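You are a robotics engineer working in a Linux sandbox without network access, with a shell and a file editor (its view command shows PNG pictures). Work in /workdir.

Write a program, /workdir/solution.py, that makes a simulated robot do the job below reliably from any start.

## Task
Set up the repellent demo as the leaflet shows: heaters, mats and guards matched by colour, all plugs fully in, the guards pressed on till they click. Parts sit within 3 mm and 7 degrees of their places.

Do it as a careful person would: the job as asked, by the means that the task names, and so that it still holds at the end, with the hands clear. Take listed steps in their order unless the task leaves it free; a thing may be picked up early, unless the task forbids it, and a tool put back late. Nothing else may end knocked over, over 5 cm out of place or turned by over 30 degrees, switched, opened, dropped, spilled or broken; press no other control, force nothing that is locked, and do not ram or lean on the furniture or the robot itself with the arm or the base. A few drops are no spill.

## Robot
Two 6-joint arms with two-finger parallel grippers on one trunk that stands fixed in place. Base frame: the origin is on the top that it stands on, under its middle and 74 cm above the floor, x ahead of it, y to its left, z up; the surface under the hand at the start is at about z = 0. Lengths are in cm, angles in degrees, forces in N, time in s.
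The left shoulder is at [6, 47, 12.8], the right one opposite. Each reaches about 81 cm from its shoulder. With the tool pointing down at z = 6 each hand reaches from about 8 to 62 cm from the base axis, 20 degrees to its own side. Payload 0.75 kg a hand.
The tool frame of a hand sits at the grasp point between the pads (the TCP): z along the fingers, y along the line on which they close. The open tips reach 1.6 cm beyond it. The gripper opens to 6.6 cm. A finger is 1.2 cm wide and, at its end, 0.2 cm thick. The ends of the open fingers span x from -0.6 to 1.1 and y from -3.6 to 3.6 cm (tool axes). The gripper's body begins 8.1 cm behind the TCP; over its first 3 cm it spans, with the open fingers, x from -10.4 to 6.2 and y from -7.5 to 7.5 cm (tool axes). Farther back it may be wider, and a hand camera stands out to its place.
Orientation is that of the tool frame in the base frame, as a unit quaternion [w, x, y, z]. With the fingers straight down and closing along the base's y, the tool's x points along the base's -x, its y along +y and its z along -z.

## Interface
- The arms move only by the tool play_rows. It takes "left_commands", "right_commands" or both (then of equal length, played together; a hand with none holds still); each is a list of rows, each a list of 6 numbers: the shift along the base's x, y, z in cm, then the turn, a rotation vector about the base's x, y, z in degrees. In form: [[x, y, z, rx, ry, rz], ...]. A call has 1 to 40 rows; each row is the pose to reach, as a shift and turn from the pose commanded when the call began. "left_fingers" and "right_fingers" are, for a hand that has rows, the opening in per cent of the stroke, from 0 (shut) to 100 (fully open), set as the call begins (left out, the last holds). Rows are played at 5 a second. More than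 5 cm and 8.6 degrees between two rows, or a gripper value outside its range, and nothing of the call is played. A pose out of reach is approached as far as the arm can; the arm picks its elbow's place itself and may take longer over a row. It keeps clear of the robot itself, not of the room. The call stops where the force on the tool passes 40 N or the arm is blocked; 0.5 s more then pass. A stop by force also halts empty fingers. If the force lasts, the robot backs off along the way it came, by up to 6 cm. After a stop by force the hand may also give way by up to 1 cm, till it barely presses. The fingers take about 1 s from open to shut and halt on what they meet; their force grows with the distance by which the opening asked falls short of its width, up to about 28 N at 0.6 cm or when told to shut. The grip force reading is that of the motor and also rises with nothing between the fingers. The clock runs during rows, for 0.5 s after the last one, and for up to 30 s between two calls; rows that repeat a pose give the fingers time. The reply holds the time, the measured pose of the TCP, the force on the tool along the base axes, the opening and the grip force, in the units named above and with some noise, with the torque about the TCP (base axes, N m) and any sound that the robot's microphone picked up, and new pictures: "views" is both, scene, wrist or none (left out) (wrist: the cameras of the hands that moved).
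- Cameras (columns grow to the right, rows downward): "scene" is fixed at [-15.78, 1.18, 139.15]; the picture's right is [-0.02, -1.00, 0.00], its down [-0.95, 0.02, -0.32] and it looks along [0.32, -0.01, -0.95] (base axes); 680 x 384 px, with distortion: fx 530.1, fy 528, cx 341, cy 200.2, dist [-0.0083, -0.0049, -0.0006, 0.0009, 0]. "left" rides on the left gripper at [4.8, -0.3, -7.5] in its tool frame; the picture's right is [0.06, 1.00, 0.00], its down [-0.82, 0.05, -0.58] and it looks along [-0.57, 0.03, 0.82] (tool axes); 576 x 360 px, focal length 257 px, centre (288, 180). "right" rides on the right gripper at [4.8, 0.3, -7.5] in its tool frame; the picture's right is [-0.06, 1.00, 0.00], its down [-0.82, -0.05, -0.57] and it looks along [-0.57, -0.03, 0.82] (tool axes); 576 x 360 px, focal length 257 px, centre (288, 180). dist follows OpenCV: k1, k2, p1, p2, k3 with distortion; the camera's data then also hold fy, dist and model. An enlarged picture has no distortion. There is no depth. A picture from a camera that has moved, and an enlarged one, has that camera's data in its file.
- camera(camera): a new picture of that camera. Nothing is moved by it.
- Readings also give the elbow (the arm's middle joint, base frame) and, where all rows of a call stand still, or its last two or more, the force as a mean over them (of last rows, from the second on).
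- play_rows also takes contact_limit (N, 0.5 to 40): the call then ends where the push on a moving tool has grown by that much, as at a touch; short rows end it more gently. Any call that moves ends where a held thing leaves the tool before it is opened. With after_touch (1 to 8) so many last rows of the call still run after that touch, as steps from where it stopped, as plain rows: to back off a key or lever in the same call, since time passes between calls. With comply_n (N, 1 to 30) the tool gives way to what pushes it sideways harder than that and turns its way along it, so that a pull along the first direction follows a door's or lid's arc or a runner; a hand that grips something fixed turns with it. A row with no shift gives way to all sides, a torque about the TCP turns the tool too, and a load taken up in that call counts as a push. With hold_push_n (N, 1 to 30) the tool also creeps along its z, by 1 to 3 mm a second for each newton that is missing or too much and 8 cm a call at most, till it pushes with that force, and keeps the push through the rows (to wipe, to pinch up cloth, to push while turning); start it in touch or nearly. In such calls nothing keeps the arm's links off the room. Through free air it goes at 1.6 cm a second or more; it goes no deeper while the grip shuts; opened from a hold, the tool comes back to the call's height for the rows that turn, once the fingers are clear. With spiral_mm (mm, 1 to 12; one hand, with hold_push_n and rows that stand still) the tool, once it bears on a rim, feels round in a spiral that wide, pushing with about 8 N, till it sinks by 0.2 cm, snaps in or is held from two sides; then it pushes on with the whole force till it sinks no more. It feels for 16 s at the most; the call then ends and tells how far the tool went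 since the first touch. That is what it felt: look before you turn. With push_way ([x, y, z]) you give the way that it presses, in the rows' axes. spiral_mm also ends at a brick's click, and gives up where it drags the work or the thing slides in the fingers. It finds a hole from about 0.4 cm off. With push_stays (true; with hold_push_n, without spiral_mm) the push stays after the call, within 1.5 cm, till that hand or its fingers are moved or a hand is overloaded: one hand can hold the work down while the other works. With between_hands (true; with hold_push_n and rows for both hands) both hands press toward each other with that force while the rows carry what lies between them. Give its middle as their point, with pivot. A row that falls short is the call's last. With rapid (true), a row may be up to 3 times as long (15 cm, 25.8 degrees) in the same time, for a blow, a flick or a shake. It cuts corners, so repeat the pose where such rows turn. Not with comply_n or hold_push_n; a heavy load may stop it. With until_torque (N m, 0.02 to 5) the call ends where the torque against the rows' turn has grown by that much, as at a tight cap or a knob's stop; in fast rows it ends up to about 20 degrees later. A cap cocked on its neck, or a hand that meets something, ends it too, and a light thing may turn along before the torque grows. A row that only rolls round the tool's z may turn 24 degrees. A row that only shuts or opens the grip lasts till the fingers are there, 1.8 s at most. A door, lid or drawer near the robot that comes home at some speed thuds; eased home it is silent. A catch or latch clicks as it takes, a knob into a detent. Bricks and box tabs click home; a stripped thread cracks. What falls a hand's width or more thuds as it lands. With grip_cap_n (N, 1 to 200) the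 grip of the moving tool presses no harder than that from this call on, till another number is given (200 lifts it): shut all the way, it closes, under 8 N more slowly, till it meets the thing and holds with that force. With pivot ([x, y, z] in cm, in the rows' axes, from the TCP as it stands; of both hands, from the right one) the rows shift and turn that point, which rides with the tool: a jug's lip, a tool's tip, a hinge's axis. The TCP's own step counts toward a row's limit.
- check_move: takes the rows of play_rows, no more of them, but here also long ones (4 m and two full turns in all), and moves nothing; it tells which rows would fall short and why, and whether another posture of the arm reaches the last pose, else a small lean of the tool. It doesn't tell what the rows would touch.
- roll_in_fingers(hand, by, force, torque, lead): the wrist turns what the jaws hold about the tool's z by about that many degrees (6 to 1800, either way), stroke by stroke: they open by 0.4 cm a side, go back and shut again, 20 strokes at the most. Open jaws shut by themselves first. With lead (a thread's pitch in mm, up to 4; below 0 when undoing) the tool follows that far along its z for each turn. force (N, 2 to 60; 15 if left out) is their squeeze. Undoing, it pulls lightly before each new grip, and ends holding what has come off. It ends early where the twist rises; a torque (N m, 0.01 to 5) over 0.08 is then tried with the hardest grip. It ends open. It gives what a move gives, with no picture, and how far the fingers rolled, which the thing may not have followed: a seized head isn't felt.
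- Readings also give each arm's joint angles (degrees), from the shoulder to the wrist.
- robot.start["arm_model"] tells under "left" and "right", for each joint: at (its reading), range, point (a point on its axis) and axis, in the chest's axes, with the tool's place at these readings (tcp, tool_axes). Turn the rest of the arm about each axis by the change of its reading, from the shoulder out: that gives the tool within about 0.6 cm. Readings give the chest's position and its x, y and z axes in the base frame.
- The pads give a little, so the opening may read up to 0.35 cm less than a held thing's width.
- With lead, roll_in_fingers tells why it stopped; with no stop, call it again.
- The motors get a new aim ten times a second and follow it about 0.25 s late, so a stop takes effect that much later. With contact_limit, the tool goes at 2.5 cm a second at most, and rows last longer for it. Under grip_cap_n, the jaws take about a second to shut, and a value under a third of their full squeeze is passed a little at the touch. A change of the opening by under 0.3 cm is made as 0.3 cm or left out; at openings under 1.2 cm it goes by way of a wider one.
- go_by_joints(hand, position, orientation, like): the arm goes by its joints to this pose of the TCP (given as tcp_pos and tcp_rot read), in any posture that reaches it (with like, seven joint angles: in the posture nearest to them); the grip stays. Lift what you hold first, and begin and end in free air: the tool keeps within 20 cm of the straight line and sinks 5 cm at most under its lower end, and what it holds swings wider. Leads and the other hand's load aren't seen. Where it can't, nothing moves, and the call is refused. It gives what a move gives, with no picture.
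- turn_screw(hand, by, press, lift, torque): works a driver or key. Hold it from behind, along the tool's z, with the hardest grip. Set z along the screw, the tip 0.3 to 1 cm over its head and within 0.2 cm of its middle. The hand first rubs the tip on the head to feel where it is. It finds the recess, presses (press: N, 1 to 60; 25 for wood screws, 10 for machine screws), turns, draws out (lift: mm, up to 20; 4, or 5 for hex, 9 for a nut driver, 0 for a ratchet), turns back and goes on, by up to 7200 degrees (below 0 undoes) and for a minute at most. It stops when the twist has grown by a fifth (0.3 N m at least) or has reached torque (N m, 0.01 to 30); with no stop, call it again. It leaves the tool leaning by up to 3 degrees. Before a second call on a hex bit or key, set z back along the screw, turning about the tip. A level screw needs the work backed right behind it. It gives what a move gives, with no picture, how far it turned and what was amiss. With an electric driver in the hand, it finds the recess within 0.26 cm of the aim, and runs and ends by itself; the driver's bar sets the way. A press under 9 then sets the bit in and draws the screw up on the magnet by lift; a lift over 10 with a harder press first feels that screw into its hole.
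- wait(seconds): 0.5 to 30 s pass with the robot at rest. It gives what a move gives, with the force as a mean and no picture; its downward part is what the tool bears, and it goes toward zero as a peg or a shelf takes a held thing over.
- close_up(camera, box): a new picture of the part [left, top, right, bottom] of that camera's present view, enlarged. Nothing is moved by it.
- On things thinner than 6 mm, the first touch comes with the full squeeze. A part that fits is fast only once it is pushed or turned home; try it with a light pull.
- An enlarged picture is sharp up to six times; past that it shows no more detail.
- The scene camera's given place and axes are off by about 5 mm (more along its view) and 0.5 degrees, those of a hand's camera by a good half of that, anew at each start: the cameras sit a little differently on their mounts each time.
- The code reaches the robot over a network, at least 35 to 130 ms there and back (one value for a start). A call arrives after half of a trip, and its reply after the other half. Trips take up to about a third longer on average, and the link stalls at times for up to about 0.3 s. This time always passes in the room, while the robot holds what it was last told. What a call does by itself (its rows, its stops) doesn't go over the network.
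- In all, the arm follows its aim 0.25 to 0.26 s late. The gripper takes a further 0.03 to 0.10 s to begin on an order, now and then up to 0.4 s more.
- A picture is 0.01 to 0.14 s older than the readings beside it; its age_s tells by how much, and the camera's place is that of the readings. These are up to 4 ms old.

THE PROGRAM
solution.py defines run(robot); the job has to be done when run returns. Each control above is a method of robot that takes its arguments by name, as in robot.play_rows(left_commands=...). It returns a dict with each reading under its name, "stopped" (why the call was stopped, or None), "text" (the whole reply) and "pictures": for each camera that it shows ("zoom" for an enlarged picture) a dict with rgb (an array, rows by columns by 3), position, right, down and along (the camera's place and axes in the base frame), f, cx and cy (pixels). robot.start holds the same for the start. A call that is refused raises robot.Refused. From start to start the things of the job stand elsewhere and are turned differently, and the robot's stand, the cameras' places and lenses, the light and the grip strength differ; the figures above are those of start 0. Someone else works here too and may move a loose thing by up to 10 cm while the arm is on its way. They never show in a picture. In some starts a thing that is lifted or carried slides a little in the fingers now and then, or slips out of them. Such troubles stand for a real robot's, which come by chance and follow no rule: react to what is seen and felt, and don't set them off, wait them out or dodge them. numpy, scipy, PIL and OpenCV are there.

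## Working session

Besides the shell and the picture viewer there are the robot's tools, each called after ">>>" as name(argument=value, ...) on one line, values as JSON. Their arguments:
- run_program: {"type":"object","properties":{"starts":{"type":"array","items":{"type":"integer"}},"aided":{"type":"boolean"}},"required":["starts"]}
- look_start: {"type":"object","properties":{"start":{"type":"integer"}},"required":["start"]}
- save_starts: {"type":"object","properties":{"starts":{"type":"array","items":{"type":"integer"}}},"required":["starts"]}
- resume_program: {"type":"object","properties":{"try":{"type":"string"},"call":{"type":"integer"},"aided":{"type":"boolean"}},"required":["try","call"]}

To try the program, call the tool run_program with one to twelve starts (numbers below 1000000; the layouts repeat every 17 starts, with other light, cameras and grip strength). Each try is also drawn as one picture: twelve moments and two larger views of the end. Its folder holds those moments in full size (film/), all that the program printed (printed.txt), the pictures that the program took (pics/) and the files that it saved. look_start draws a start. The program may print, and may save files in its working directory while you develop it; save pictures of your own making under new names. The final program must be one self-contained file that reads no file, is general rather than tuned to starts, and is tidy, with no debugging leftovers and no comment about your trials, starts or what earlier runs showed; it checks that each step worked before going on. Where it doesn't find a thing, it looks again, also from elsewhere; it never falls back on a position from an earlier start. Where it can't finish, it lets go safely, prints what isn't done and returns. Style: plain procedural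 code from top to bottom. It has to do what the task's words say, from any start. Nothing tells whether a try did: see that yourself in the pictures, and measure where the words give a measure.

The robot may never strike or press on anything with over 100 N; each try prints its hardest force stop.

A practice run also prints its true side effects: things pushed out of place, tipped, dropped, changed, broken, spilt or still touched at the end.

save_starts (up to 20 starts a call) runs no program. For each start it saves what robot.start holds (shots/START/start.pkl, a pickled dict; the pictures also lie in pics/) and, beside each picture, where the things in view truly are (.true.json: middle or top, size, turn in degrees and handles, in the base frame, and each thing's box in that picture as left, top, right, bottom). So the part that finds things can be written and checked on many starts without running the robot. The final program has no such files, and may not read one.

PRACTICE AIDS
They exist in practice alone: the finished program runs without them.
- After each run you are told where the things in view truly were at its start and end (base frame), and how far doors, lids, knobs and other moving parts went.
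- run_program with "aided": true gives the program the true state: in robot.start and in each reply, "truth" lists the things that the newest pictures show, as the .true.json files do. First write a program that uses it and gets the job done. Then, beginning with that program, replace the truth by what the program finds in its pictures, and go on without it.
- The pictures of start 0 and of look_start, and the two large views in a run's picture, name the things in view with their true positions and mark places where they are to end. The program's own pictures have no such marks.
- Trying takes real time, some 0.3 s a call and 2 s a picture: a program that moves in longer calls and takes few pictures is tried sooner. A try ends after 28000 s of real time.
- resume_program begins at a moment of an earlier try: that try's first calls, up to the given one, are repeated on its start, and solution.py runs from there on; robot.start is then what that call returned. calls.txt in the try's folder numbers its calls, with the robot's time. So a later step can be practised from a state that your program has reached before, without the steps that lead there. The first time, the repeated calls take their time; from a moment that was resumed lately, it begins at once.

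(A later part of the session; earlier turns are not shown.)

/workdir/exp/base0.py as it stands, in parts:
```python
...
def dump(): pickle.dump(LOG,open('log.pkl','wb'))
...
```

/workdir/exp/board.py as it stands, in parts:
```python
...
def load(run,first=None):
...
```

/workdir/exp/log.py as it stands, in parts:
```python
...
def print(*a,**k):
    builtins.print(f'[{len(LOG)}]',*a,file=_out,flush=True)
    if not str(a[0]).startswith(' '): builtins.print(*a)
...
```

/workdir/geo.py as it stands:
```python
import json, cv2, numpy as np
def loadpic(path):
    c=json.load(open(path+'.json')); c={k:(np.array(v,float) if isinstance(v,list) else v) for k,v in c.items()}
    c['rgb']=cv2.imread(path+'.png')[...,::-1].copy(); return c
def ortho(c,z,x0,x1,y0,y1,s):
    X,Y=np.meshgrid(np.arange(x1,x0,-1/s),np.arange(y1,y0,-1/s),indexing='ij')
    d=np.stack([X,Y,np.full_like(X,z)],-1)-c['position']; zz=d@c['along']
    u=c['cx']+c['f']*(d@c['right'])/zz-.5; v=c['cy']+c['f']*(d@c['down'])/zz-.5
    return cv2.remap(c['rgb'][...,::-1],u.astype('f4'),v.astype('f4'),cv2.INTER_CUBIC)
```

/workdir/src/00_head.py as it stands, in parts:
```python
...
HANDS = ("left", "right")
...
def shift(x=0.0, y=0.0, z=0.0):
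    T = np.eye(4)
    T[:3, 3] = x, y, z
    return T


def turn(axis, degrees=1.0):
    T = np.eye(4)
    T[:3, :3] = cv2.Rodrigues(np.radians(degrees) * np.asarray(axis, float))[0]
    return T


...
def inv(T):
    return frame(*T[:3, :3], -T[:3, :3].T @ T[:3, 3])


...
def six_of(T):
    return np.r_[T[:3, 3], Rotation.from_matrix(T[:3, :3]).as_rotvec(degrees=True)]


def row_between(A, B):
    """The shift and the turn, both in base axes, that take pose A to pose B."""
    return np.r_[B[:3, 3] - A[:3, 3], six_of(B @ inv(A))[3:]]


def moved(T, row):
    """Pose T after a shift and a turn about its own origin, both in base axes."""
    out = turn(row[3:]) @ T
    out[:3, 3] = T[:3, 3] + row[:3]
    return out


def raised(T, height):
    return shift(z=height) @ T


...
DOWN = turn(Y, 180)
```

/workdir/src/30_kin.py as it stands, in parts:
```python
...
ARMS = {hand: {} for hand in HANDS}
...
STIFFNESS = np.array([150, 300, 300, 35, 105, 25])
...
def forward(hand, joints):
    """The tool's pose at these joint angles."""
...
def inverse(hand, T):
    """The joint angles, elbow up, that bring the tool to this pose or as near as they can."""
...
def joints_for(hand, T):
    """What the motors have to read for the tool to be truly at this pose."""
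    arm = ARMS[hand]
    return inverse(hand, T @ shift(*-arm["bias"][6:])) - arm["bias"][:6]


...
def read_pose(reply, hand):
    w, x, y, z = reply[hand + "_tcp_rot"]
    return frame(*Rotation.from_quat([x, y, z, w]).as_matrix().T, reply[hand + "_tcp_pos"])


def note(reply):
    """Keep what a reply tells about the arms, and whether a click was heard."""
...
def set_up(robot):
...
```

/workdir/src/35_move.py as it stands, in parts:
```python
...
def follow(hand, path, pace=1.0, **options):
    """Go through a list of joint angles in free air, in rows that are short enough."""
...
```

View /workdir/tmp/b.png

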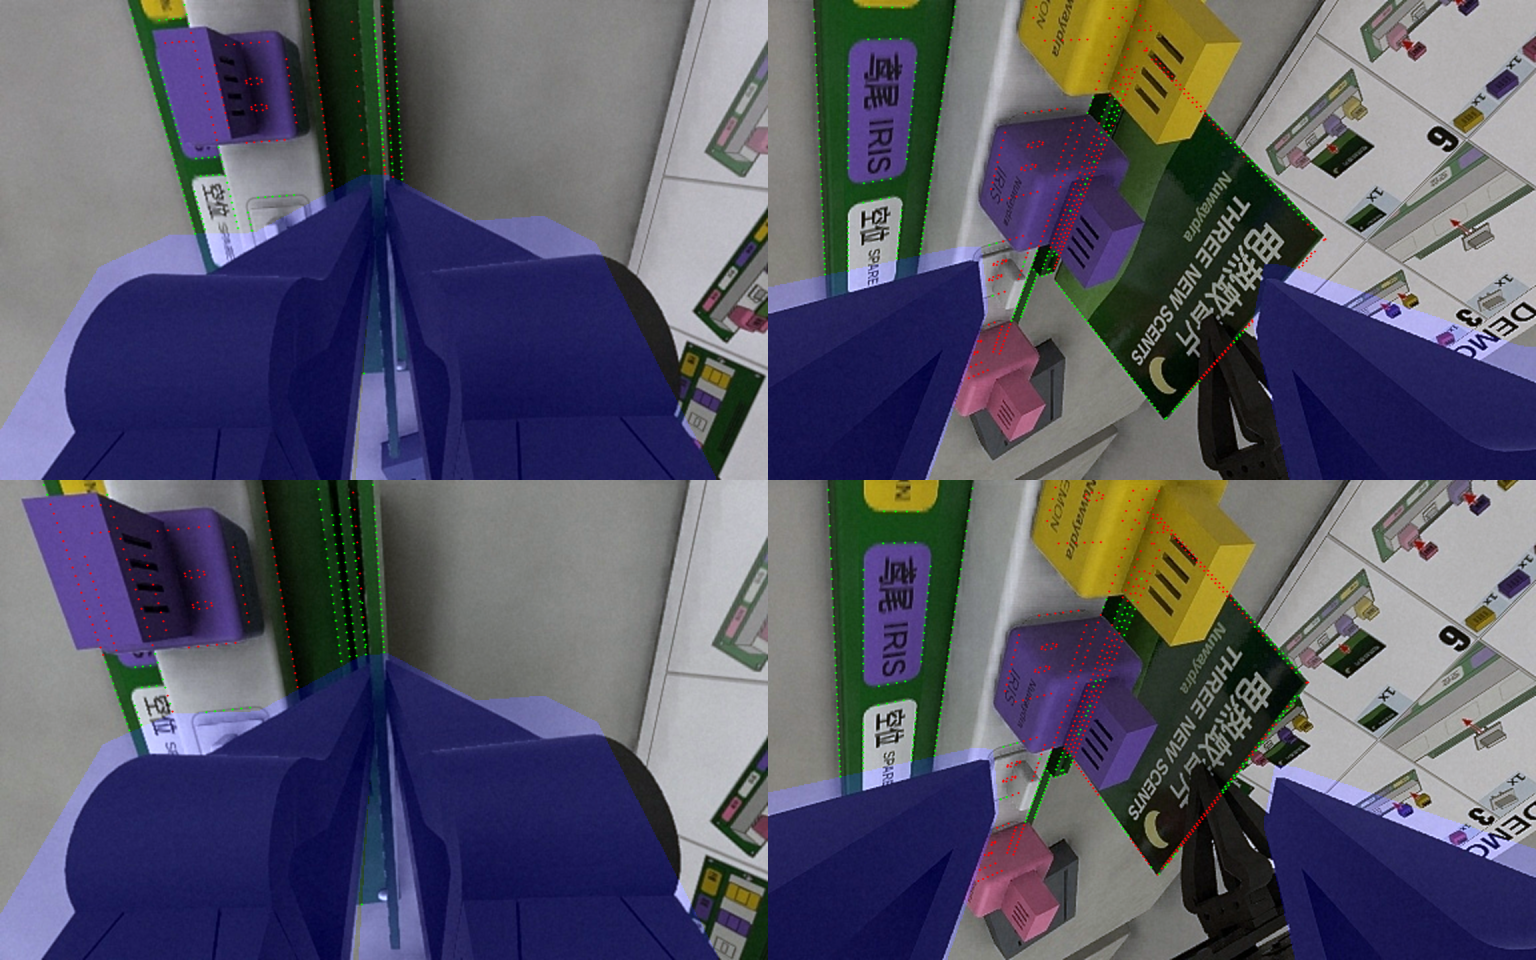

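View /workdir/tmp/a.png

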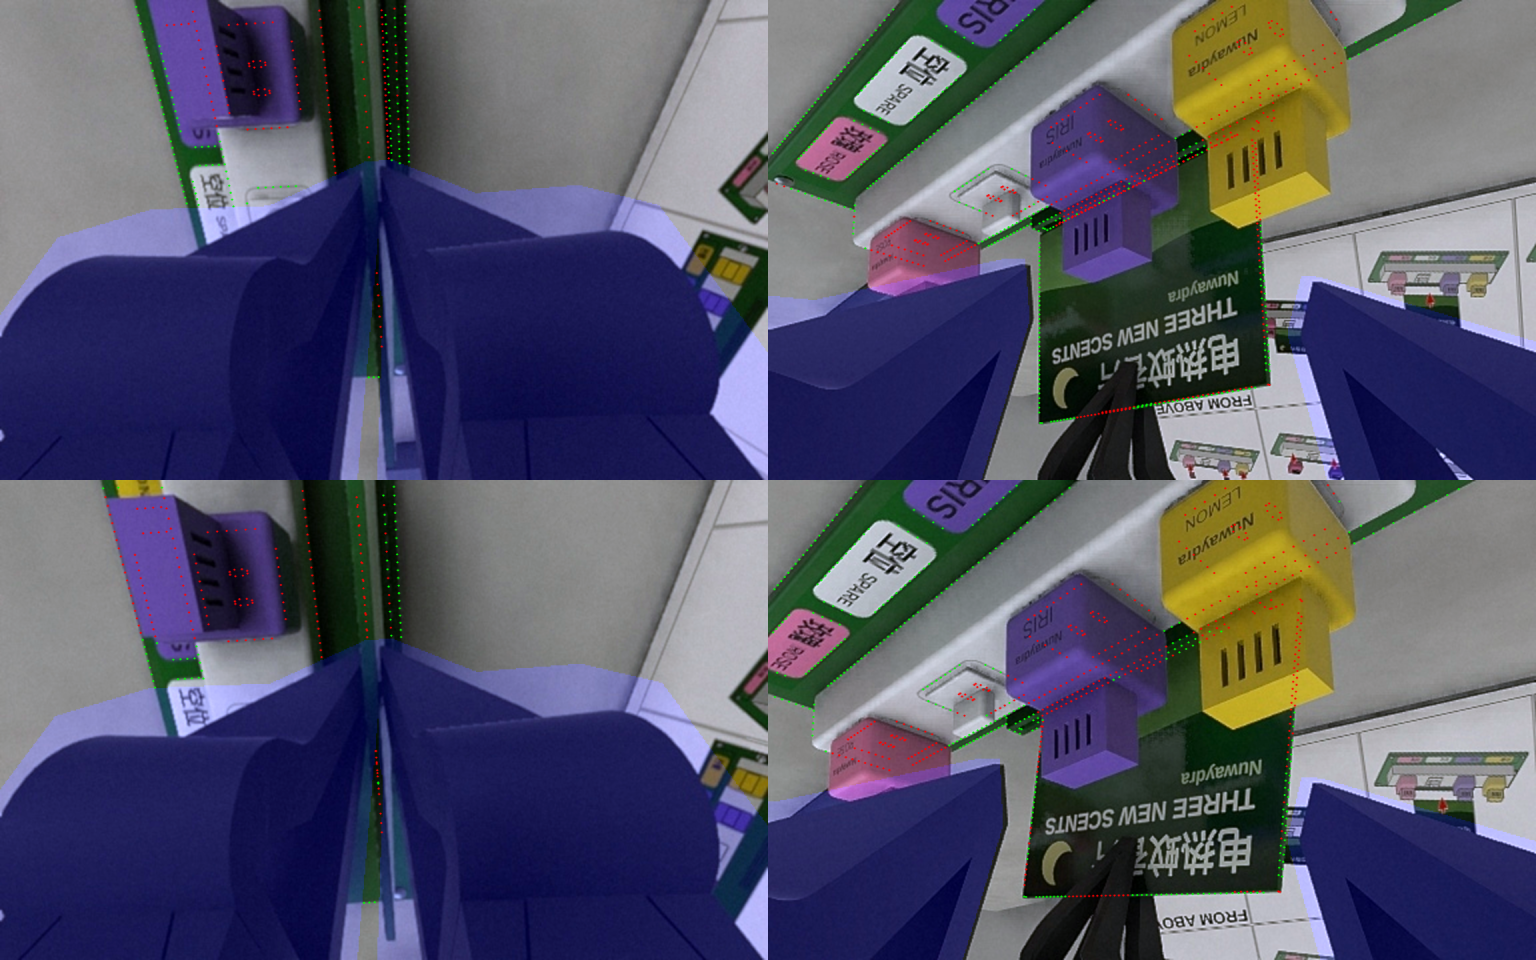

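```bash
cd /workdir && grep -E '^\[11(29|3[0-5])\]' runs/020_start39/trace.txt | cut -c1-150; grep -E '^\[(119[89]|12[01][0-9])\]' runs/020_start39/trace.txt | cut -c1-150; sed -n '/^\[1195\] card/,$p' runs/020_start34/trace.txt | cut -c1-150 | head -40; cat mkresume.py; for r in 34 39 40; do grep -c blocked runs/020_start$r/trace.txt; done; grep -A1 blocked runs/020_start{34,39,40}/trace.txt | cut -c1-140
```

```text
[1129]      lower [ 0.09  0.18 -1.86  0.33 -0.1   0.22] [-5.  -5.3 -0.9]
[1130]      lower [ 0.    0.08 -1.74  0.33 -0.1   0.22] [-7.2 -9.5 -2.9]
[1131]      lower [-0.06 -0.01 -1.64  0.26 -0.04  0.39] [-4.2 -4.   0.5]
[1132]      lower [-0.16 -0.11 -1.62  0.1   0.18 -0.08] [3.2 2.2 4.9]
[1133]      lower [-0.13 -0.14 -1.44  0.    0.09 -0.01] [ 5.8  7.2 12.4]
[1133]   blocked [-0.13 -0.14 -1.44  0.    0.09 -0.01]
[1135]   spiral [-0.41 -1.39 -0.41 -3.58  1.74  0.3 ] [-2.6 -7.2  8.7] None None
[1198]      lower [-0.17 -0.26 -2.2  -0.46  0.4   0.19] [3.4 4.5 1.1]
[1199]      lower [ 0.09  0.06 -1.57  0.26 -0.2   0.19] [7.3 9.5 2.4]
[1200]      lower [ 0.14  0.1  -1.52  0.26 -0.2   0.19] [ 0.8  1.6 -0.5]
[1201]      lower [ 0.13  0.06 -1.53  0.09 -0.19  0.18] [-2.5 -1.7 -1.7]
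[1202]      lower [ 0.06  0.02 -1.59  0.02 -0.09  0.03] [-3.4 -3.  -1.7]
[1203]      lower [-0.1  -0.18 -1.59 -0.3   0.23  0.15] [3.7 5.6 2.1]
[1204]      lower [-0.01  0.05 -1.16 -0.07 -0.02  0.03] [6.3 8.4 2.9]
[1205]      lower [ 0.01  0.03 -0.95 -0.05 -0.01  0.01] [5.6 7.7 1.8]
[1206]      lower [ 0.01  0.03 -0.92 -0.03 -0.01  0.01] [-1.  -1.2 -2.3]
[1207]      lower [-0.    0.01 -0.85 -0.02 -0.01  0.  ] [5.1 7.4 2.7]
[1208]      lower [ 0.05 -0.01 -0.6  -0.04 -0.16 -0.1 ] [2.  2.8 0.7]
[1209]      lower [ 0.   -0.01 -0.55 -0.02  0.05 -0.05] [4.4 7.6 3.3]
[1210]      lower [-0.01 -0.02 -0.4  -0.01  0.03 -0.04] [4.2 8.2 2.3]
[1211]      lower [ 0.03  0.03 -0.24  0.08 -0.05 -0.12] [4.6 7.3 1.9]
[1212]      lower [-0.02 -0.01  0.   -0.04  0.04  0.  ] [5.1 7.2 2.7]
[1213]      lower [ 0.    0.01  0.16 -0.03  0.02 -0.  ] [5.  7.6 2. ]
[1214]      lower [ 0.01  0.03  0.26 -0.02  0.02 -0.01] [4.6 5.1 4.9]
[1215]      lower [-0.05 -0.    0.3   0.    0.16  0.1 ] [6.7 9.1 9.2]
[1216]      lower [-0.06 -0.02  0.3  -0.09  0.21 -0.  ] [7.  8.  9.7]
[1217]      lower [-0.04 -0.02  0.31 -0.14  0.23  0.01] [ 6.4  8.2 10. ]
[1218]      lower [-0.02 -0.04  0.31 -0.26  0.16 -0.  ] [ 5.5  8.6 11. ]
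[1195] card right width 0.3 tilt 15 final True 1.0 call 1195
[1200]    confirm 172 0.68 [-0.19 -0.11  0.01  0.    0.02 -0.09]
[1203]    confirm 173 0.96 [ 0.06 -0.06 -0.01  0.    0.   -0.04]
[1207]    at grasp [ 0.    0.05 -0.05 -0.11 -0.21  0.23] [ 2.2 -0.1  4.4]
[1208]    closed 0.19 [-0.14  0.06  0.1  -0.01  0.44  0.31] [ 0.8 -0.4  2. ]
[1211]    lifted 0.19 [ 0.7  0.4 -4.1]
[1216]     host 174 0.56 168 [-0.23  0.13 -0.11 -0.09 -0.21  0.03]
[1218]     host 175 0.91 513 [ 0.09  0.15 -0.06  0.17  0.05  0.06]
[1218]     held 0.47 105 slid [-0.   -0.   -0.13 -0.27  0.19  0.21] off [ 0.15 -0.3   2.08 -0.33  1.   -0.62]
[1224]      lower [ 0.   -0.01 -2.28 -0.16  0.23  0.04] [ 3.3  5.9 -1.3]
[1226]     host 176 0.66 212 [-0.19  0.11 -0.13 -0.08 -0.17  0.06]
[1228]     host 177 0.91 529 [ 0.12  0.14 -0.05  0.19  0.03  0.06]
[1228]     held 0.58 107 slid [ 0.01 -0.    0.03 -0.17  0.13  0.03] off [-0.17 -0.08  2.38  0.04  0.01  0.32]
[1229]      lower [ 0.13  0.05 -2.46 -0.12  0.07 -0.31] [ 0.3  0.2 -2.4]
[1230]      lower [ 0.07 -0.01 -2.65 -0.28  0.23 -0.29] [-4.2 -4.3 -3.3]
[1231]      lower [ 0.08 -0.03 -2.85 -0.37  0.15 -0.22] [-3.9 -6.1 -3.6]
[1232]      lower [-0.07  0.03 -2.87 -0.36  0.29 -0.11] [-3.6 -2.8 -1.8]
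[1233]      lower [-0.16 -0.09 -2.91 -0.61  0.36 -0.03] [2.  2.5 0.6]
[1234]      lower [-0.15  0.08 -3.18 -0.28  0.38 -0.09] [-6.1 -7.1 -3.9]
[1235]      lower [-0.04  0.01 -3.21 -0.27  0.38 -0.09] [-3.1 -5.1 -2. ]
[1236]      lower [-0.03  0.   -3.21 -0.27  0.38 -0.09] [-3.2 -5.9 -1.2]
[1237]      lower [ 0.01 -0.03 -3.3  -0.35  0.3  -0.1 ] [-7.6 -9.2 -4. ]
[1238]      lower [ 0.03 -0.05 -3.3  -0.35  0.31 -0.1 ] [-2.1 -3.5  0.8]
[1239]      lower [-0.12 -0.23 -3.33 -0.69  0.46 -0.  ] [1.5 2.2 3.2]
[1240]      lower [ 0.15  0.15 -3.06 -0.02 -0.06  0.26] [-0.6 -0.1  1.4]
[1241]      lower [ 0.08  0.18 -3.02  0.06 -0.15  0.25] [-8.4 -8.9 -4.5]
[1242]      lower [ 0.03  0.14 -3.08  0.06 -0.14  0.25] [ -7.5 -10.   -3.7]
[1243]      lower [-0.03  0.08 -2.96  0.13 -0.2   0.  ] [-8.1 -9.3 -3.3]
[1244]      lower [-0.08 -0.06 -2.91 -0.03 -0.04  0.02] [2.6 2.4 3.4]
[1245]      lower [-0.05 -0.03 -2.86  0.05 -0.12  0.01] [2.6 2.1 3.2]
[1246]      lower [-0.04  0.04 -2.28  0.22 -0.13  0.08] [4.8 4.9 3.3]
[1247]      lower [ 0.06  0.08 -2.07  0.39 -0.12 -0.  ] [4.9 5.4 2.6]
[1248]      lower [ 0.07  0.08 -1.96  0.39 -0.12 -0.  ] [2.  2.1 1. ]
[1249]      lower [ 0.04 -0.03 -1.6   0.22  0.03  0.09] [5.6 6.  4.3]
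[1250]      lower [-0.02 -0.04 -1.59  0.13  0.12 -0.07] [5.4 6.5 4.5]
[1251]      lower [-0.15  0.11 -1.37  0.29  0.1   0.09] [5.5 6.6 2.1]
[1252]      lower [-0.06  0.12 -1.11  0.37  0.02  0.08] [7.1 7.1 1.8]
[1253]      lower [-0.02  0.01 -0.97  0.09  0.01  0.05] [7.  5.1 2.2]
[1254]      lower [ 0.04  0.09 -0.54  0.23 -0.01  0.19] [8.2 7.3 2.6]
[1255]      lower [ 0.01 -0.   -0.41 -0.01  0.   -0.04] [ 0.7  0.  -1.9]
# usage: ./py mkresume.py RUN CALL exp/file.py  -> solution.py that restores the state after that call; file defines resumed(robot)
from dev import *
import base64, zlib, os, subprocess
run,call,exp=sys.argv[1],int(sys.argv[2]),sys.argv[3]
if os.path.exists(run+'/snap.pkl'):
    S,lens,scene=pickle.load(open(run+'/snap.pkl','rb')); arms,st=S[min(call,len(S)-1)]
else:
    class R: pass
    R.start=pickle.load(open('shots/9/start.pkl','rb')); set_up(R)
    V=views(run); d=[v for v in V if v['call']<=call][-1]; assert d['call']==call,d['call']
    lens={}
    for h in HANDS:
        v=next(w for w in map(getview,V[5:]) if w['cam']==h and w['focal'][0]<300); lens[h]={k:v[k] for k in('focal','centre','blind')}
    v=next(getview(x) for x in V if 'dist' in x['pic']); scene={k:v[k] for k in('focal','centre','blind')}; scene['pose']=[x for x in V if 'dist' in x['pic']][-1]['pose']
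    arms=d['arms']; st=dict(things=d['things'],leads={},clicks=0,done=[n for n in STEPS if n in d['things'] and False])
for h in HANDS: arms[h]['lens']=lens[h]
st['scene']=scene
blob=base64.b64encode(zlib.compress(pickle.dumps((arms,st)))).decode()
open('tmp/res.py','w').write(open(exp).read()+f'''
def main(robot):
    import base64, zlib, pickle
    arms,st=pickle.loads(zlib.decompress(base64.b64decode("{blob}")))
    for h in HANDS: ARMS[h].update(arms[h])
    STATE.update(st,robot=robot)
    resumed(robot)
''')
subprocess.run(['./build','tmp/res.py']); print(st['done'])
2
4
4
runs/020_start34/trace.txt:[610]   blocked [-0.07 -0.01 -1.86 -0.28  0.01 -0.18]
runs/020_start34/trace.txt-[612]   spiral [-0.16 -0.21  0.05 -4.51  0.14 -0.28] [-3.2 -5.9  0.9] stopped in row 3 (right hand): it sank and 
--
runs/020_start34/trace.txt:[1164]   blocked [ 0.06  0.05 -0.66  0.29 -0.23 -0.05]
runs/020_start34/trace.txt-[1166]   spiral [-0.01  0.06 -0.06 -1.2   3.75 -0.25] [-2.9 -3.6  3.7] stopped in row 3 (right hand): it sank and
--
runs/020_start39/trace.txt:[511]   blocked [-0.13 -0.07 -2.01 -0.39 -0.18  0.22]
runs/020_start39/trace.txt-[513]   spiral [-0.24 -0.41 -0.16 -3.45  0.76  0.37] [-2.2 -5.1  0.8] stopped in row 3 (right hand): it sank and 
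--
runs/020_start39/trace.txt:[604]   blocked [-0.   -0.08 -2.23 -0.72  0.17 -0.07]
runs/020_start39/trace.txt-[606]   spiral [-0.3  -0.44 -1.91 -3.73  1.64 -0.25] [-1.7 -5.3 14.7] None None
--
runs/020_start39/trace.txt:[1055]   blocked [-0.01 -0.   -0.67 -0.14  0.32 -0.09]
runs/020_start39/trace.txt-[1057]   spiral [-0.01  0.05 -0.07 -0.59  3.57 -0.43] [-1.  -2.7  4.3] stopped in row 3 (right hand): it sank and
--
runs/020_start39/trace.txt:[1133]   blocked [-0.13 -0.14 -1.44  0.    0.09 -0.01]
runs/020_start39/trace.txt-[1135]   spiral [-0.41 -1.39 -0.41 -3.58  1.74  0.3 ] [-2.6 -7.2  8.7] None None
--
runs/020_start40/trace.txt:[135]   blocked [-0.    0.01 -1.53  0.07  0.02 -0.08]
runs/020_start40/trace.txt-[137]   spiral [-0.33  1.03 -1.55  3.33  1.67  0.16] [-5.1 12.5  9.4] None None
--
runs/020_start40/trace.txt:[201]   blocked [-0.11 -0.07 -1.25  0.04  0.14 -0.29]
runs/020_start40/trace.txt-[203]   spiral [-0.12  0.02 -0.18  0.28 -1.77  0.42] [-0.5  0.6  0.3] stopped in row 3 (left hand): it sank and b
--
runs/020_start40/trace.txt:[597]   blocked [-0.12 -0.14 -2.15 -0.64  0.06  0.35]
runs/020_start40/trace.txt-[599]   spiral [-0.39 -0.26 -2.14 -4.34  1.49  0.78] [ 2.6  8.7 10.8] None None
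--
runs/020_start40/trace.txt:[1179]   blocked [-0.02 -0.03 -1.73 -0.11  0.07 -0.01]
runs/020_start40/trace.txt-[1181]   spiral [-1.64 -0.71  1.06 -2.94  3.2   1.34] [-1.  -1.  -0.4] stopped in row 3 (right hand): it sank and
```

```bash
cd /workdir && cat > tmp/t7.py <<'EOF'
from dev import *
class R: pass
R.start=pickle.load(open('shots/9/start.pkl','rb')); set_up(R)
run=sys.argv[1]; a,b=int(sys.argv[2]),int(sys.argv[3]); hand=sys.argv[4]
L=pickle.load(open(run+'/log.pkl','rb')); S=pickle.load(open(run+'/snap.pkl','rb'))[0]
def jac(hand,q):
    T=forward(hand,q); return np.array([row_between(T,forward(hand,q+s))/0.01 for s in 0.01*np.eye(6)])
def tau(r,hand):
    q=inverse(hand,read_pose(r,hand)); J=jac(hand,q)
    return np.degrees(J[:,:3])/100@np.array(r[hand+'_ft_force'])+J[:,3:]@np.array(r[hand+'_wrist_torque'])
np.set_printoptions(precision=2,suppress=True,linewidth=220,sign=' ',floatmode='fixed')
for k in range(a,b):
    n,kw,r=L[k]
    if n!='play_rows': continue
    A,B=S[k][0][hand],S[k+1][0][hand]
    dc=inverse(hand,B['aim'])-inverse(hand,A['aim']); dq=B['joints']-A['joints']
    print(k,'dc',dc,'dq',dq,'t/K',-np.degrees(tau(r,hand)/STIFFNESS))
EOF
./py tmp/t7.py runs/020_start34 1218 1258 right
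```

```text
1218 dc [ 0.43 -0.55 -0.05 -0.39 -0.26  0.08] dq [ 0.28 -0.17 -0.12 -0.42  0.08  0.04] t/K [-0.13 -0.30 -0.06 -0.19  0.26 -0.06]
1219 dc [ 0.22 -0.36  0.23 -0.17 -0.25  0.00] dq [ 0.24 -0.26 -0.14 -0.15 -0.54 -0.00] t/K [ 0.20  0.14  0.66 -0.15  1.55  0.07]
1220 dc [ 0.07 -0.46  0.71 -0.01 -0.38 -0.16] dq [ 0.01 -0.28  0.26 -0.00  0.02  0.01] t/K [ 0.17  0.04  0.50 -0.00  1.30 -0.02]
1221 dc [ 0.06 -0.15  0.53 -0.00 -0.28 -0.13] dq [ 0.11 -0.31  0.64 -0.11 -0.31 -0.09] t/K [ 0.06  0.04  0.61 -0.22  1.51 -0.03]
1222 dc [ 0.00  0.25  0.08  0.08 -0.06 -0.05] dq [ 0.02  0.02  0.45  0.03 -0.35 -0.05] t/K [ 0.13  0.16  0.67 -0.14  1.54 -0.02]
1223 dc [-0.02  0.20  0.09  0.04 -0.21 -0.05] dq [ 0.02 -0.09  0.51  0.00 -0.54 -0.06] t/K [-0.10 -0.15  0.18 -0.19  0.72 -0.04]
1228 dc [-0.13  0.50 -0.52 -0.05  0.32  0.11] dq [-0.01 -0.03 -0.08 -0.02 -0.00 -0.00] t/K [ 0.03 -0.27 -0.16  0.20 -0.06 -0.03]
1229 dc [-0.08  0.33 -0.35 -0.04  0.20  0.10] dq [ 0.01 -0.13 -0.11 -0.04  0.01  0.03] t/K [-0.24 -0.30 -0.42  0.03 -0.66  0.08]
1230 dc [-0.06  0.21 -0.15 -0.01  0.04  0.06] dq [-0.05 -0.01 -0.34  0.11  0.33  0.07] t/K [ 0.02 -0.37 -0.53  0.43 -0.93  0.05]
1231 dc [-0.05  0.20 -0.19 -0.07  0.09  0.05] dq [-0.09 -0.02 -0.00 -0.12 -0.06  0.01] t/K [-0.32 -0.21 -0.32 -0.23 -0.62  0.01]
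1232 dc [ 0.13  0.16 -0.08 -0.03  0.05  0.12] dq [-0.04  0.03 -0.08  0.09 -0.20  0.01] t/K [ 0.04  0.01  0.12  0.06  0.26  0.03]
1233 dc [ 0.10 -0.01  0.17 -0.07  0.14  0.10] dq [ 0.01  0.02 -0.62 -0.23  0.86  0.08] t/K [-0.24 -0.33 -0.56 -0.10 -1.01  0.04]
1234 dc [ 0.12  0.14 -0.38  0.01  0.33  0.16] dq [ 0.15 -0.04  0.02 -0.04  0.00  0.16] t/K [ 0.05 -0.16 -0.33  0.20 -0.63  0.06]
1235 dc [ 0.01  0.16 -0.12  0.05  0.05  0.04] dq [ 0.02  0.01 -0.01 -0.00  0.00  0.02] t/K [ 0.13 -0.07 -0.30  0.29 -0.69  0.02]
1236 dc [-0.01  0.16 -0.10  0.05  0.05  0.03] dq [-0.01  0.00 -0.16  0.11  0.15 -0.00] t/K [-0.24 -0.33 -0.66  0.18 -1.28  0.02]
1237 dc [-0.06  0.15 -0.09  0.01  0.07  0.01] dq [ 0.03  0.01 -0.02 -0.01  0.00  0.03] t/K [ 0.04  0.09 -0.11  0.19 -0.46 -0.00]
1238 dc [-0.09  0.14 -0.06  0.02  0.06 -0.02] dq [-0.05  0.10 -0.15  0.08 -0.31 -0.00] t/K [-0.03  0.30  0.28 -0.10  0.28  0.15]
1239 dc [-0.04 -0.34  0.49 -0.03  0.10 -0.02] dq [ 0.01 -0.08  0.50 -0.06  0.37  0.34] t/K [-0.10  0.14  0.06 -0.07 -0.05  0.02]
1240 dc [-0.03  0.46 -0.72 -0.01  0.30 -0.09] dq [-0.10  0.20 -0.29  0.04  0.21 -0.08] t/K [-0.42 -0.39 -0.71 -0.07 -1.33  0.03]
1241 dc [ 0.07  0.31 -0.44 -0.04  0.15 -0.02] dq [-0.02  0.17 -0.40 -0.01  0.24  0.02] t/K [-0.12 -0.30 -0.66  0.27 -1.34  0.01]
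1242 dc [ 0.07  0.20 -0.24 -0.04  0.01 -0.02] dq [-0.03  0.39 -0.46  0.06  0.20 -0.26] t/K [-0.31 -0.25 -0.62 -0.24 -1.29 -0.07]
1243 dc [ 0.07 -0.04  0.54 -0.04 -0.34  0.03] dq [ 0.06  0.04  0.06 -0.04 -0.34  0.03] t/K [ 0.19  0.32  0.32 -0.04  0.38 -0.13]
1244 dc [ 0.03 -0.42  0.61 -0.01 -0.37 -0.06] dq [-0.00  0.06 -0.03  0.02  0.08 -0.00] t/K [ 0.21  0.30  0.30  0.04  0.35 -0.05]
1245 dc [ 0.03 -0.32  0.50 -0.02 -0.38 -0.05] dq [ 0.03  0.03  1.03 -0.08 -0.91 -0.04] t/K [ 0.27  0.29  0.43  0.02  0.71 -0.12]
1246 dc [ 0.03 -0.16  0.60  0.04 -0.58 -0.08] dq [ 0.12 -0.05  0.47 -0.11 -0.29 -0.01] t/K [ 0.22  0.22  0.41  0.04  0.74 -0.04]
1247 dc [-0.05  0.06  0.11  0.08 -0.29 -0.08] dq [ 0.01 -0.01  0.23  0.01 -0.22 -0.03] t/K [ 0.09  0.07  0.15 -0.04  0.26 -0.01]
1248 dc [-0.06  0.08  0.08  0.07 -0.25 -0.08] dq [ 0.07 -0.03  0.75 -0.02 -0.97  0.02] t/K [ 0.28  0.41  0.56  0.09  0.89  0.00]
1249 dc [-0.07 -0.04  0.32  0.08 -0.30 -0.15] dq [-0.05 -0.03  0.09  0.02 -0.15 -0.24] t/K [ 0.17  0.42  0.58 -0.09  0.90  0.02]
1250 dc [-0.03 -0.08  0.38  0.07 -0.30 -0.06] dq [-0.16  0.09  0.24 -0.07 -0.18 -0.03] t/K [ 0.18  0.16  0.43  0.05  0.85 -0.04]
1251 dc [ 0.17 -0.11  0.44  0.07 -0.31  0.09] dq [ 0.07  0.02  0.47  0.02 -0.38 -0.00] t/K [ 0.40  0.14  0.48  0.34  1.02  0.04]
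1252 dc [ 0.02 -0.01  0.48  0.06 -0.42 -0.08] dq [-0.02 -0.05  0.37  0.13 -0.43 -0.11] t/K [ 0.63  0.18  0.43  0.73  0.83  0.02]
1253 dc [ 0.00 -0.02  0.43  0.03 -0.37 -0.08] dq [ 0.05 -0.02  0.85 -0.10 -0.71  0.11] t/K [ 0.59  0.25  0.58  0.62  1.15  0.00]
1254 dc [-0.03  0.11  0.35  0.05 -0.42 -0.09] dq [-0.05 -0.04  0.34  0.16 -0.41 -0.30] t/K [ 0.14 -0.16 -0.06  0.63  0.13  0.13]
1255 dc [-0.01  0.06  0.45  0.01 -0.40 -0.05] dq [-0.06 -0.02  0.06  0.16 -0.05 -0.19] t/K [ 0.36  0.28  0.46  0.34  0.78  0.02]
1256 dc [ 0.01  0.05  0.32 -0.04 -0.26  0.01] dq [-0.02  0.16  0.18  0.03 -0.11  0.02] t/K [ 0.41  0.27  0.54  0.39  1.02 -0.02]
1257 dc [ 0.01  0.06  0.28 -0.03 -0.25 -0.04] dq [ 0.02 -0.08  0.66  0.03 -0.57 -0.08] t/K [ 0.53  0.42  0.71  0.39  1.29  0.05]
```

```bash
cd /workdir && cat > tmp/t8.py <<'EOF'
from dev import *
class R: pass
R.start=pickle.load(open('shots/9/start.pkl','rb')); set_up(R)
run=sys.argv[1]; a,b=int(sys.argv[2]),int(sys.argv[3]); hand=sys.argv[4]
L=pickle.load(open(run+'/log.pkl','rb')); S=pickle.load(open(run+'/snap.pkl','rb'))[0]
print(len(L),len(S))
np.set_printoptions(precision=2,suppress=True,linewidth=220,sign=' ',floatmode='fixed')
last=None
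for k in range(a,b):
    n,kw,r=L[k]
    if hand+'_tcp_pos' not in r: continue
    P=read_pose(r,hand); q=np.array(r[hand+'_joint angles'])[[0,1,3,4,5,6]]
    if last is not None and n=='play_rows':
        row=np.array(kw[hand+'_commands'][-1]); qi=inverse(hand,P); q0=inverse(hand,last)
        print(k,len(kw[hand+'_commands']),round(r['t']-t,2),'dc',inverse(hand,moved(last,row))-q0,'dq',qi-q0,'lag',inverse(hand,S[k+1][0][hand]['aim'])-qi)
    last=P; t=r['t']
print(L[1233][2]['text'])
EOF
./py tmp/t8.py runs/020_start34 1226 1250 right
```

```text
1285 1285
1228 1 2.2 dc [-0.13  0.50 -0.52 -0.05  0.32  0.10] dq [-0.01 -0.03 -0.08 -0.02 -0.00 -0.00] lag [ 0.05  0.68 -0.19  0.08 -0.01  0.12]
1229 1 1.0 dc [-0.08  0.33 -0.34 -0.04  0.20  0.10] dq [ 0.01 -0.13 -0.11 -0.04  0.01  0.03] lag [-0.04  1.14 -0.43  0.08  0.19  0.19]
1230 1 0.7 dc [-0.06  0.21 -0.14 -0.01  0.04  0.06] dq [-0.05 -0.01 -0.35  0.11  0.33  0.07] lag [-0.05  1.36 -0.24 -0.04 -0.10  0.17]
1231 1 0.8 dc [-0.05  0.20 -0.17 -0.07  0.09  0.05] dq [-0.09 -0.02 -0.00 -0.12 -0.06  0.01] lag [-0.00  1.58 -0.42  0.02  0.05  0.22]
1232 1 0.7 dc [ 0.13  0.16 -0.06 -0.03  0.04  0.12] dq [-0.04  0.03 -0.08  0.09 -0.20  0.01] lag [ 0.16  1.71 -0.42 -0.11  0.30  0.32]
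1233 1 0.8 dc [ 0.10 -0.02  0.17 -0.07  0.14  0.10] dq [ 0.01  0.02 -0.62 -0.23  0.86  0.08] lag [ 0.25  1.68  0.37  0.06 -0.42  0.34]
1234 1 0.8 dc [ 0.12  0.14 -0.39  0.01  0.33  0.17] dq [ 0.15 -0.04  0.02 -0.04  0.00  0.16] lag [ 0.21  1.86 -0.03  0.11 -0.09  0.35]
1235 1 0.7 dc [ 0.01  0.16 -0.11  0.05  0.05  0.04] dq [ 0.02  0.01 -0.01 -0.00  0.00  0.02] lag [ 0.20  2.02 -0.14  0.16 -0.03  0.37]
1236 1 0.8 dc [-0.01  0.15 -0.08  0.05  0.04  0.03] dq [-0.01  0.00 -0.16  0.11  0.15 -0.00] lag [ 0.21  2.18 -0.08  0.10 -0.13  0.40]
1237 1 0.7 dc [-0.06  0.14 -0.07  0.01  0.06  0.01] dq [ 0.03  0.01 -0.02 -0.01  0.00  0.03] lag [ 0.12  2.32 -0.15  0.11 -0.07  0.38]
1238 1 0.8 dc [-0.09  0.13 -0.04  0.02  0.05 -0.03] dq [-0.05  0.10 -0.15  0.08 -0.31 -0.00] lag [ 0.08  2.37 -0.06  0.05  0.29  0.36]
1239 1 1.0 dc [-0.05 -0.34  0.47 -0.02  0.12 -0.02] dq [ 0.01 -0.08  0.51 -0.06  0.37  0.34] lag [ 0.03  2.11 -0.07  0.08  0.02  0.00]
1240 1 0.7 dc [-0.04  0.46 -0.70  0.00  0.29 -0.10] dq [-0.10  0.20 -0.29  0.04  0.21 -0.08] lag [ 0.10  2.37 -0.51  0.04  0.11 -0.01]
1241 1 0.8 dc [ 0.07  0.31 -0.42 -0.04  0.13 -0.03] dq [-0.02  0.17 -0.40 -0.01  0.24  0.02] lag [ 0.19  2.51 -0.54  0.01  0.02 -0.06]
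1242 1 0.7 dc [ 0.07  0.19 -0.22 -0.03 -0.00 -0.02] dq [-0.03  0.39 -0.46  0.06  0.20 -0.26] lag [ 0.29  2.32 -0.32 -0.09 -0.17  0.18]
1243 1 0.8 dc [ 0.07 -0.06  0.58 -0.05 -0.35  0.03] dq [ 0.06  0.04  0.06 -0.04 -0.34  0.03] lag [ 0.30  2.24  0.15 -0.09 -0.17  0.18]
1244 1 0.7 dc [ 0.03 -0.41  0.60 -0.01 -0.36 -0.06] dq [-0.00  0.06 -0.03  0.02  0.08 -0.00] lag [ 0.33  1.75  0.80 -0.12 -0.62  0.13]
1245 1 0.9 dc [ 0.03 -0.32  0.50 -0.02 -0.38 -0.06] dq [ 0.03  0.03  1.03 -0.08 -0.92 -0.04] lag [ 0.33  1.41  0.27 -0.06 -0.08  0.11]
1246 1 0.7 dc [ 0.03 -0.17  0.63  0.04 -0.59 -0.09] dq [ 0.12 -0.05  0.47 -0.11 -0.29 -0.01] lag [ 0.25  1.30  0.40  0.09 -0.37  0.04]
1247 1 0.8 dc [-0.05  0.05  0.12  0.08 -0.30 -0.08] dq [ 0.01 -0.01  0.23  0.01 -0.22 -0.03] lag [ 0.19  1.38  0.28  0.16 -0.44 -0.01]
1248 1 0.8 dc [-0.06  0.07  0.09  0.07 -0.26 -0.08] dq [ 0.07 -0.03  0.75 -0.02 -0.97  0.02] lag [ 0.06  1.48 -0.40  0.25  0.28 -0.11]
1249 1 0.7 dc [-0.07 -0.05  0.33  0.08 -0.31 -0.15] dq [-0.05 -0.03  0.09  0.02 -0.15 -0.24] lag [ 0.04  1.47 -0.17  0.30  0.12 -0.02]
t: 1727.3
left_tcp_pos: [21.52, 15.36, 18.2]
left_tcp_rot: [0.348, 0.318, 0.873, -0.128]
left_ft_force: [0.1, 1.5, 0.7]
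left_wrist_torque: [0.06, 0.01, 0.04]
left_gripper_width: 4.79
left_gripper_force: 0.1
left_joint angles: [77.6, -20.3, 0.0, 130.4, -40.2, 40.4, 62.0]
left_elbow: [5.01, 51.68, 43.0]
right_tcp_pos: [37.84, 0.08, 16.03]
right_tcp_rot: [-0.097, 0.699, 0.698, 0.122]
right_ft_force: [-6.1, -7.1, -3.9]
right_wrist_torque: [0.17, -0.04, 0.01]
right_gripper_width: 0.19
right_gripper_force: 30.9
right_joint angles: [52.7, 33.3, 0.0, 55.9, 9.4, 75.4, 141.6]
right_elbow: [19.0, -29.88, 34.61]
right joints allow a turn about the tool's z of: [30.0, -310.0]
chest position: [0.01, 0.01, 12.81]
chest axes: [[1.0, 0.0, 0.0], [0.0, 1.0, 0.0], [0.0, 0.0, 1.0]]
```

```bash
cd /workdir && cat > tmp/t9.py <<'EOF'
from dev import *
class R: pass
R.start=pickle.load(open('shots/9/start.pkl','rb')); set_up(R)
np.set_printoptions(precision=3,suppress=True,linewidth=220,sign=' ',floatmode='fixed')
rows=[]
def jac(hand,q):
    T=forward(hand,q); return np.array([row_between(T,forward(hand,q+s))/0.01 for s in 0.01*np.eye(6)])
for run in sys.argv[1:]:
  L=pickle.load(open(run+'/log.pkl','rb'))
  for hand in HANDS:
    last=None; prev=None
    for k,(n,kw,r) in enumerate(L):
        if hand+'_tcp_pos' not in r: continue
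        P=read_pose(r,hand); qi=inverse(hand,P)
        if last is not None and n=='play_rows' and hand+'_commands' in kw and len(kw[hand+'_commands'])<=2 and len(kw)==1:
            row=np.array(kw[hand+'_commands'][-1]); q0=inverse(hand,last)
            dc=inverse(hand,moved(last,row))-q0; dq=qi-q0
            J=jac(hand,qi); tau=np.degrees(J[:,:3])/100@np.array(r[hand+'_ft_force'])+J[:,3:]@np.array(r[hand+'_wrist_torque'])
            cur=dict(run=run,k=k,hand=hand,row=row,dc=dc,dq=dq,q=qi,tau=tau,F=np.array(r[hand+'_ft_force']),dt=r['t']-t,prev=prev if prev and prev['k']==k-1 else None)
            rows.append(cur); prev=cur
        last=P; t=r['t']
pickle.dump(rows,open('tmp/steps.pkl','wb'))
for j in (0,2,4):
  sel=[c for c in rows if c['prev'] and c['dq'][j]*c['prev']['dq'][j]>0 and abs(c['prev']['dq'][j])>0.08 and abs(c['dq'][j])>0.05 and abs(c['F'][2])<6]
  e=np.array([c['dq'][j]-c['dc'][j] for c in sel]); s=np.array([np.linalg.norm(c['row'][:3]) for c in sel])
  print('joint',j)
  for a,b in ((0,.07),(.07,.1),(.1,.13),(.13,.18),(.18,.25),(.25,.4),(.4,.7),(.7,3)):
    m=(s>=a)&(s<b)
    if m.sum(): print(' ',a,b,m.sum(),round(e[m].mean(),3),round(e[m].std(),3),round(np.median(np.abs(e[m])),3))
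  pe=np.array([(c['dq'][j]-c['dc'][j],c['prev']['dq'][j]-c['prev']['dc'][j]) for c in sel if c['prev']['prev'] and c['prev']['prev']['dq'][j]*c['dq'][j]>0 and abs(c['prev']['prev']['dq'][j])>0.08])
  print('  autocorr',np.corrcoef(pe.T)[0,1])
EOF
./py tmp/t9.py runs/020_start34 runs/020_start39 runs/020_start40; head -c 1500 exp/lag.py
```

```text
joint 0
  0.07 0.1 7 0.01 0.04 0.028
  0.1 0.13 17 -0.006 0.124 0.085
  0.13 0.18 27 0.031 0.134 0.101
  0.18 0.25 22 0.025 0.09 0.054
  0.25 0.4 27 0.001 0.137 0.077
  0.4 0.7 23 -0.051 0.115 0.094
  0.7 3 33 0.013 0.152 0.103
  autocorr 0.027830317492171363
joint 2
  0 0.07 7 0.194 0.193 0.245
  0.07 0.1 26 -0.047 0.214 0.156
  0.1 0.13 92 0.007 0.212 0.118
  0.13 0.18 156 0.031 0.19 0.11
  0.18 0.25 71 0.041 0.228 0.117
  0.25 0.4 50 -0.008 0.283 0.184
  0.4 0.7 39 -0.04 0.25 0.149
  0.7 3 67 0.067 0.362 0.196
  autocorr 0.09478745159756638
joint 4
  0 0.07 7 -0.211 0.261 0.329
  0.07 0.1 28 -0.014 0.224 0.217
  0.1 0.13 110 -0.011 0.214 0.109
  0.13 0.18 183 -0.046 0.185 0.121
  0.18 0.25 95 -0.056 0.174 0.116
  0.25 0.4 61 -0.029 0.236 0.167
  0.4 0.7 50 -0.051 0.2 0.141
  0.7 3 74 0.051 0.251 0.162
  autocorr -0.06921909410453812
from dev import *
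from exp.err2 import ik,chain,torq
L=pickle.load(open('runs/004_start0/log.pkl','rb')); s=pickle.load(open('shots/0/start.pkl','rb'))
cmd=rp(s,'left'); A=[];B=[];TT=[]
for n,kw,r in L:
    if n=='play_rows' and 'left_commands' in kw:
        cmd=moved(cmd,np.array(kw['left_commands'][-1],float)); q=ik('left',rp(r,'left')); A.append(ik('left',cmd)); B.append(q)
        T,J=chain('left',q); F=np.array(r['left_ft_force']); M=np.array(r['left_wrist_torque'])
        TT.append([(np.cross((T[:3,3]-p)/100,F)+M)@ax for p,ax in J])
A=np.array(A)[7:];B=np.array(B)[7:];TT=np.array(TT)[7:]
from mont import plot
n=np.arange(len(A)); ims=[]
for j in range(6): ims+=[plot([(n,A[:,j]),(n,B[:,j])]),plot([(A[:,j]-B[:,j],TT[:,j])],line=False)]
mont(ims,2,'tmp/a.png')
```

```bash
cd /workdir && cat > exp/e13.py <<'EOF'

def main(robot):
    set_up(robot)
    hand="right"
    base=shift(36,-5,22)@turn(X,12)@DOWN
    out={}
    def series(tag,rows,n=24,**kw):
        follow(hand,[joints_for(hand,raised(base,4))]); follow(hand,[joints_for(hand,raised(base,1.5))],0.3)
        res=[]
        for k in range(n):
            r=note(robot.play_rows(right_commands=rows,**kw)); res.append(np.r_[six_of(ARMS[hand]['read']@inv(DOWN)),ARMS[hand]['joints']])
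            ARMS[hand]['aim']=moved(ARMS[hand]['aim'],np.array(rows[-1],float)) if not r['stopped'] else ARMS[hand]['read']
        res=np.array(res); out[tag]=res; d=np.diff(res[3:],axis=0)
        print(tag,'mean',d[:,:3].mean(0),'sd',d[:,:3].std(0),'joints sd',d[:,6:].std(0))
    z=lambda *v:[[0,0,-a,0,0,0] for a in v]
    series('zero',z(0),12)
    series('0.02',z(.02))
    series('0.04',z(.04))
    series('0.08',z(.08))
    series('0.12',z(.12))
    series('0.12 x3',z(.12,.12,.12))
    series('0.12 in 4',z(.03,.06,.09,.12))
    series('0.12 in 8',z(*np.linspace(.015,.12,8)))
    series('0.3',z(.3))
    series('0.3 x3',z(.3,.3,.3))
    series('0.12 contact',z(.12),contact_limit=20)
    series('0.12 comply',z(.12),comply_n=10)
    pickle.dump(out,open('out.pkl','wb'))
EOF
./build exp/e13.py
```

```text
1804 solution.py
```

>>> run_program(starts=[34], aided=true)

```text
start 34: the program ran to its end; ended at 306 s after 300 calls; force stops 0; side effects: none; picture: runs/021_start34/film.png
truly, at the start (base frame, cm): lemon repellent mat middle [35.2, -37.6, 3.3], turned -80.0 degrees; iris repellent mat middle [33.3, -26.8, 3.3], turned -80.0 degrees; rose repellent mat middle [34.2, -32.2, 3.3], turned -80.0 degrees; scent card middle [40.5, -31.1, 6.7], turned -80.0 degrees; lemon heater middle [19.9, 18.0, 2.2], turned -177.0 degrees; lemon guard middle [24.7, -22.5, 0.9], turned -27.0 degrees; iris heater middle [48.1, 21.8, 2.2], turned -177.0 degrees; iris guard middle [6.6, -28.7, 0.9], turned 64.0 degrees; rose heater middle [21.5, 35.7, 2.2], turned 20.0 degrees; rose guard middle [7.5, -18.0, 0.9], turned -10.0 degrees; socket cover middle [46.9, -3.3, 1.8], turned -2.0 degrees; mat holder middle [37.0, -31.7, 1.3], turned -80.0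 degrees; plug holder middle [32.0, 30.0, 1.2], turned -90.0 degrees; leaflet middle [64.9, -3.6, 13.3], turned -92.0 degrees
truly, at the end (base frame, cm): lemon repellent mat middle [35.2, -37.6, 3.3], turned -80.0 degrees; scent card middle [40.5, -31.1, 6.7], turned -80.0 degrees; lemon heater middle [19.9, 18.0, 2.2], turned -177.0 degrees; lemon guard middle [24.7, -22.5, 0.9], turned -27.0 degrees; iris heater middle [48.1, 21.8, 2.2], turned -177.0 degrees; iris guard middle [6.6, -28.7, 0.9], turned 64.0 degrees; rose heater middle [21.5, 35.7, 2.2], turned 20.0 degrees; rose guard middle [7.5, -18.0, 0.9], turned -10.0 degrees; socket cover middle [46.9, -3.3, 1.8], turned -2.0 degrees; leaflet middle [64.9, -3.6, 13.3], turned -92.0 degrees; plug holder middle [32.0, 30.0, 1.2], turned -90.0 degrees; mat holder middle [37.0, -31.7, 1.3], turned -80.0 degrees
zero mean [-0.01 -0.    0.01] sd [0.01 0.01 0.  ] joints sd [0.01 0.04 0.06 0.   0.03 0.01]
0.02 mean [-0.   -0.   -0.02] sd [0.01 0.01 0.05] joints sd [0.01 0.06 0.1  0.02 0.1  0.01]
0.04 mean [-0.   -0.   -0.04] sd [0.02 0.01 0.09] joints sd [0.02 0.07 0.26 0.06 0.19 0.07]
0.08 mean [-0.   -0.01 -0.08] sd [0.02 0.02 0.08] joints sd [0.02 0.08 0.23 0.05 0.16 0.05]
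0.12 mean [-0.01 -0.01 -0.13] sd [0.02 0.03 0.09] joints sd [0.02 0.06 0.22 0.06 0.12 0.05]
0.12 x3 mean [-0.   -0.01 -0.1 ] sd [0.02 0.02 0.1 ] joints sd [0.02 0.05 0.18 0.04 0.13 0.07]
0.12 in 4 mean [-0.01 -0.   -0.11] sd [0.02 0.02 0.09] joints sd [0.03 0.07 0.22 0.05 0.14 0.03]
0.12 in 8 mean [ 0.   -0.   -0.11] sd [0.02 0.03 0.09] joints sd [0.03 0.06 0.18 0.06 0.11 0.07]
0.3 mean [-0.01 -0.01 -0.28] sd [0.03 0.03 0.1 ] joints sd [0.02 0.08 0.19 0.03 0.13 0.09]
0.3 x3 mean [-0.01 -0.01 -0.28] sd [0.03 0.04 0.13] joints sd [0.03 0.1  0.33 0.06 0.18 0.08]
0.12 contact mean [-0.   -0.01 -0.11] sd [0.03 0.03 0.07] joints sd [0.02 0.08 0.19 0.03 0.1  0.08]
0.12 comply mean [-0.   -0.   -0.11] sd [0.02 0.02 0.09] joints sd [0.02 0.06 0.18 0.04 0.13 0.03]
```

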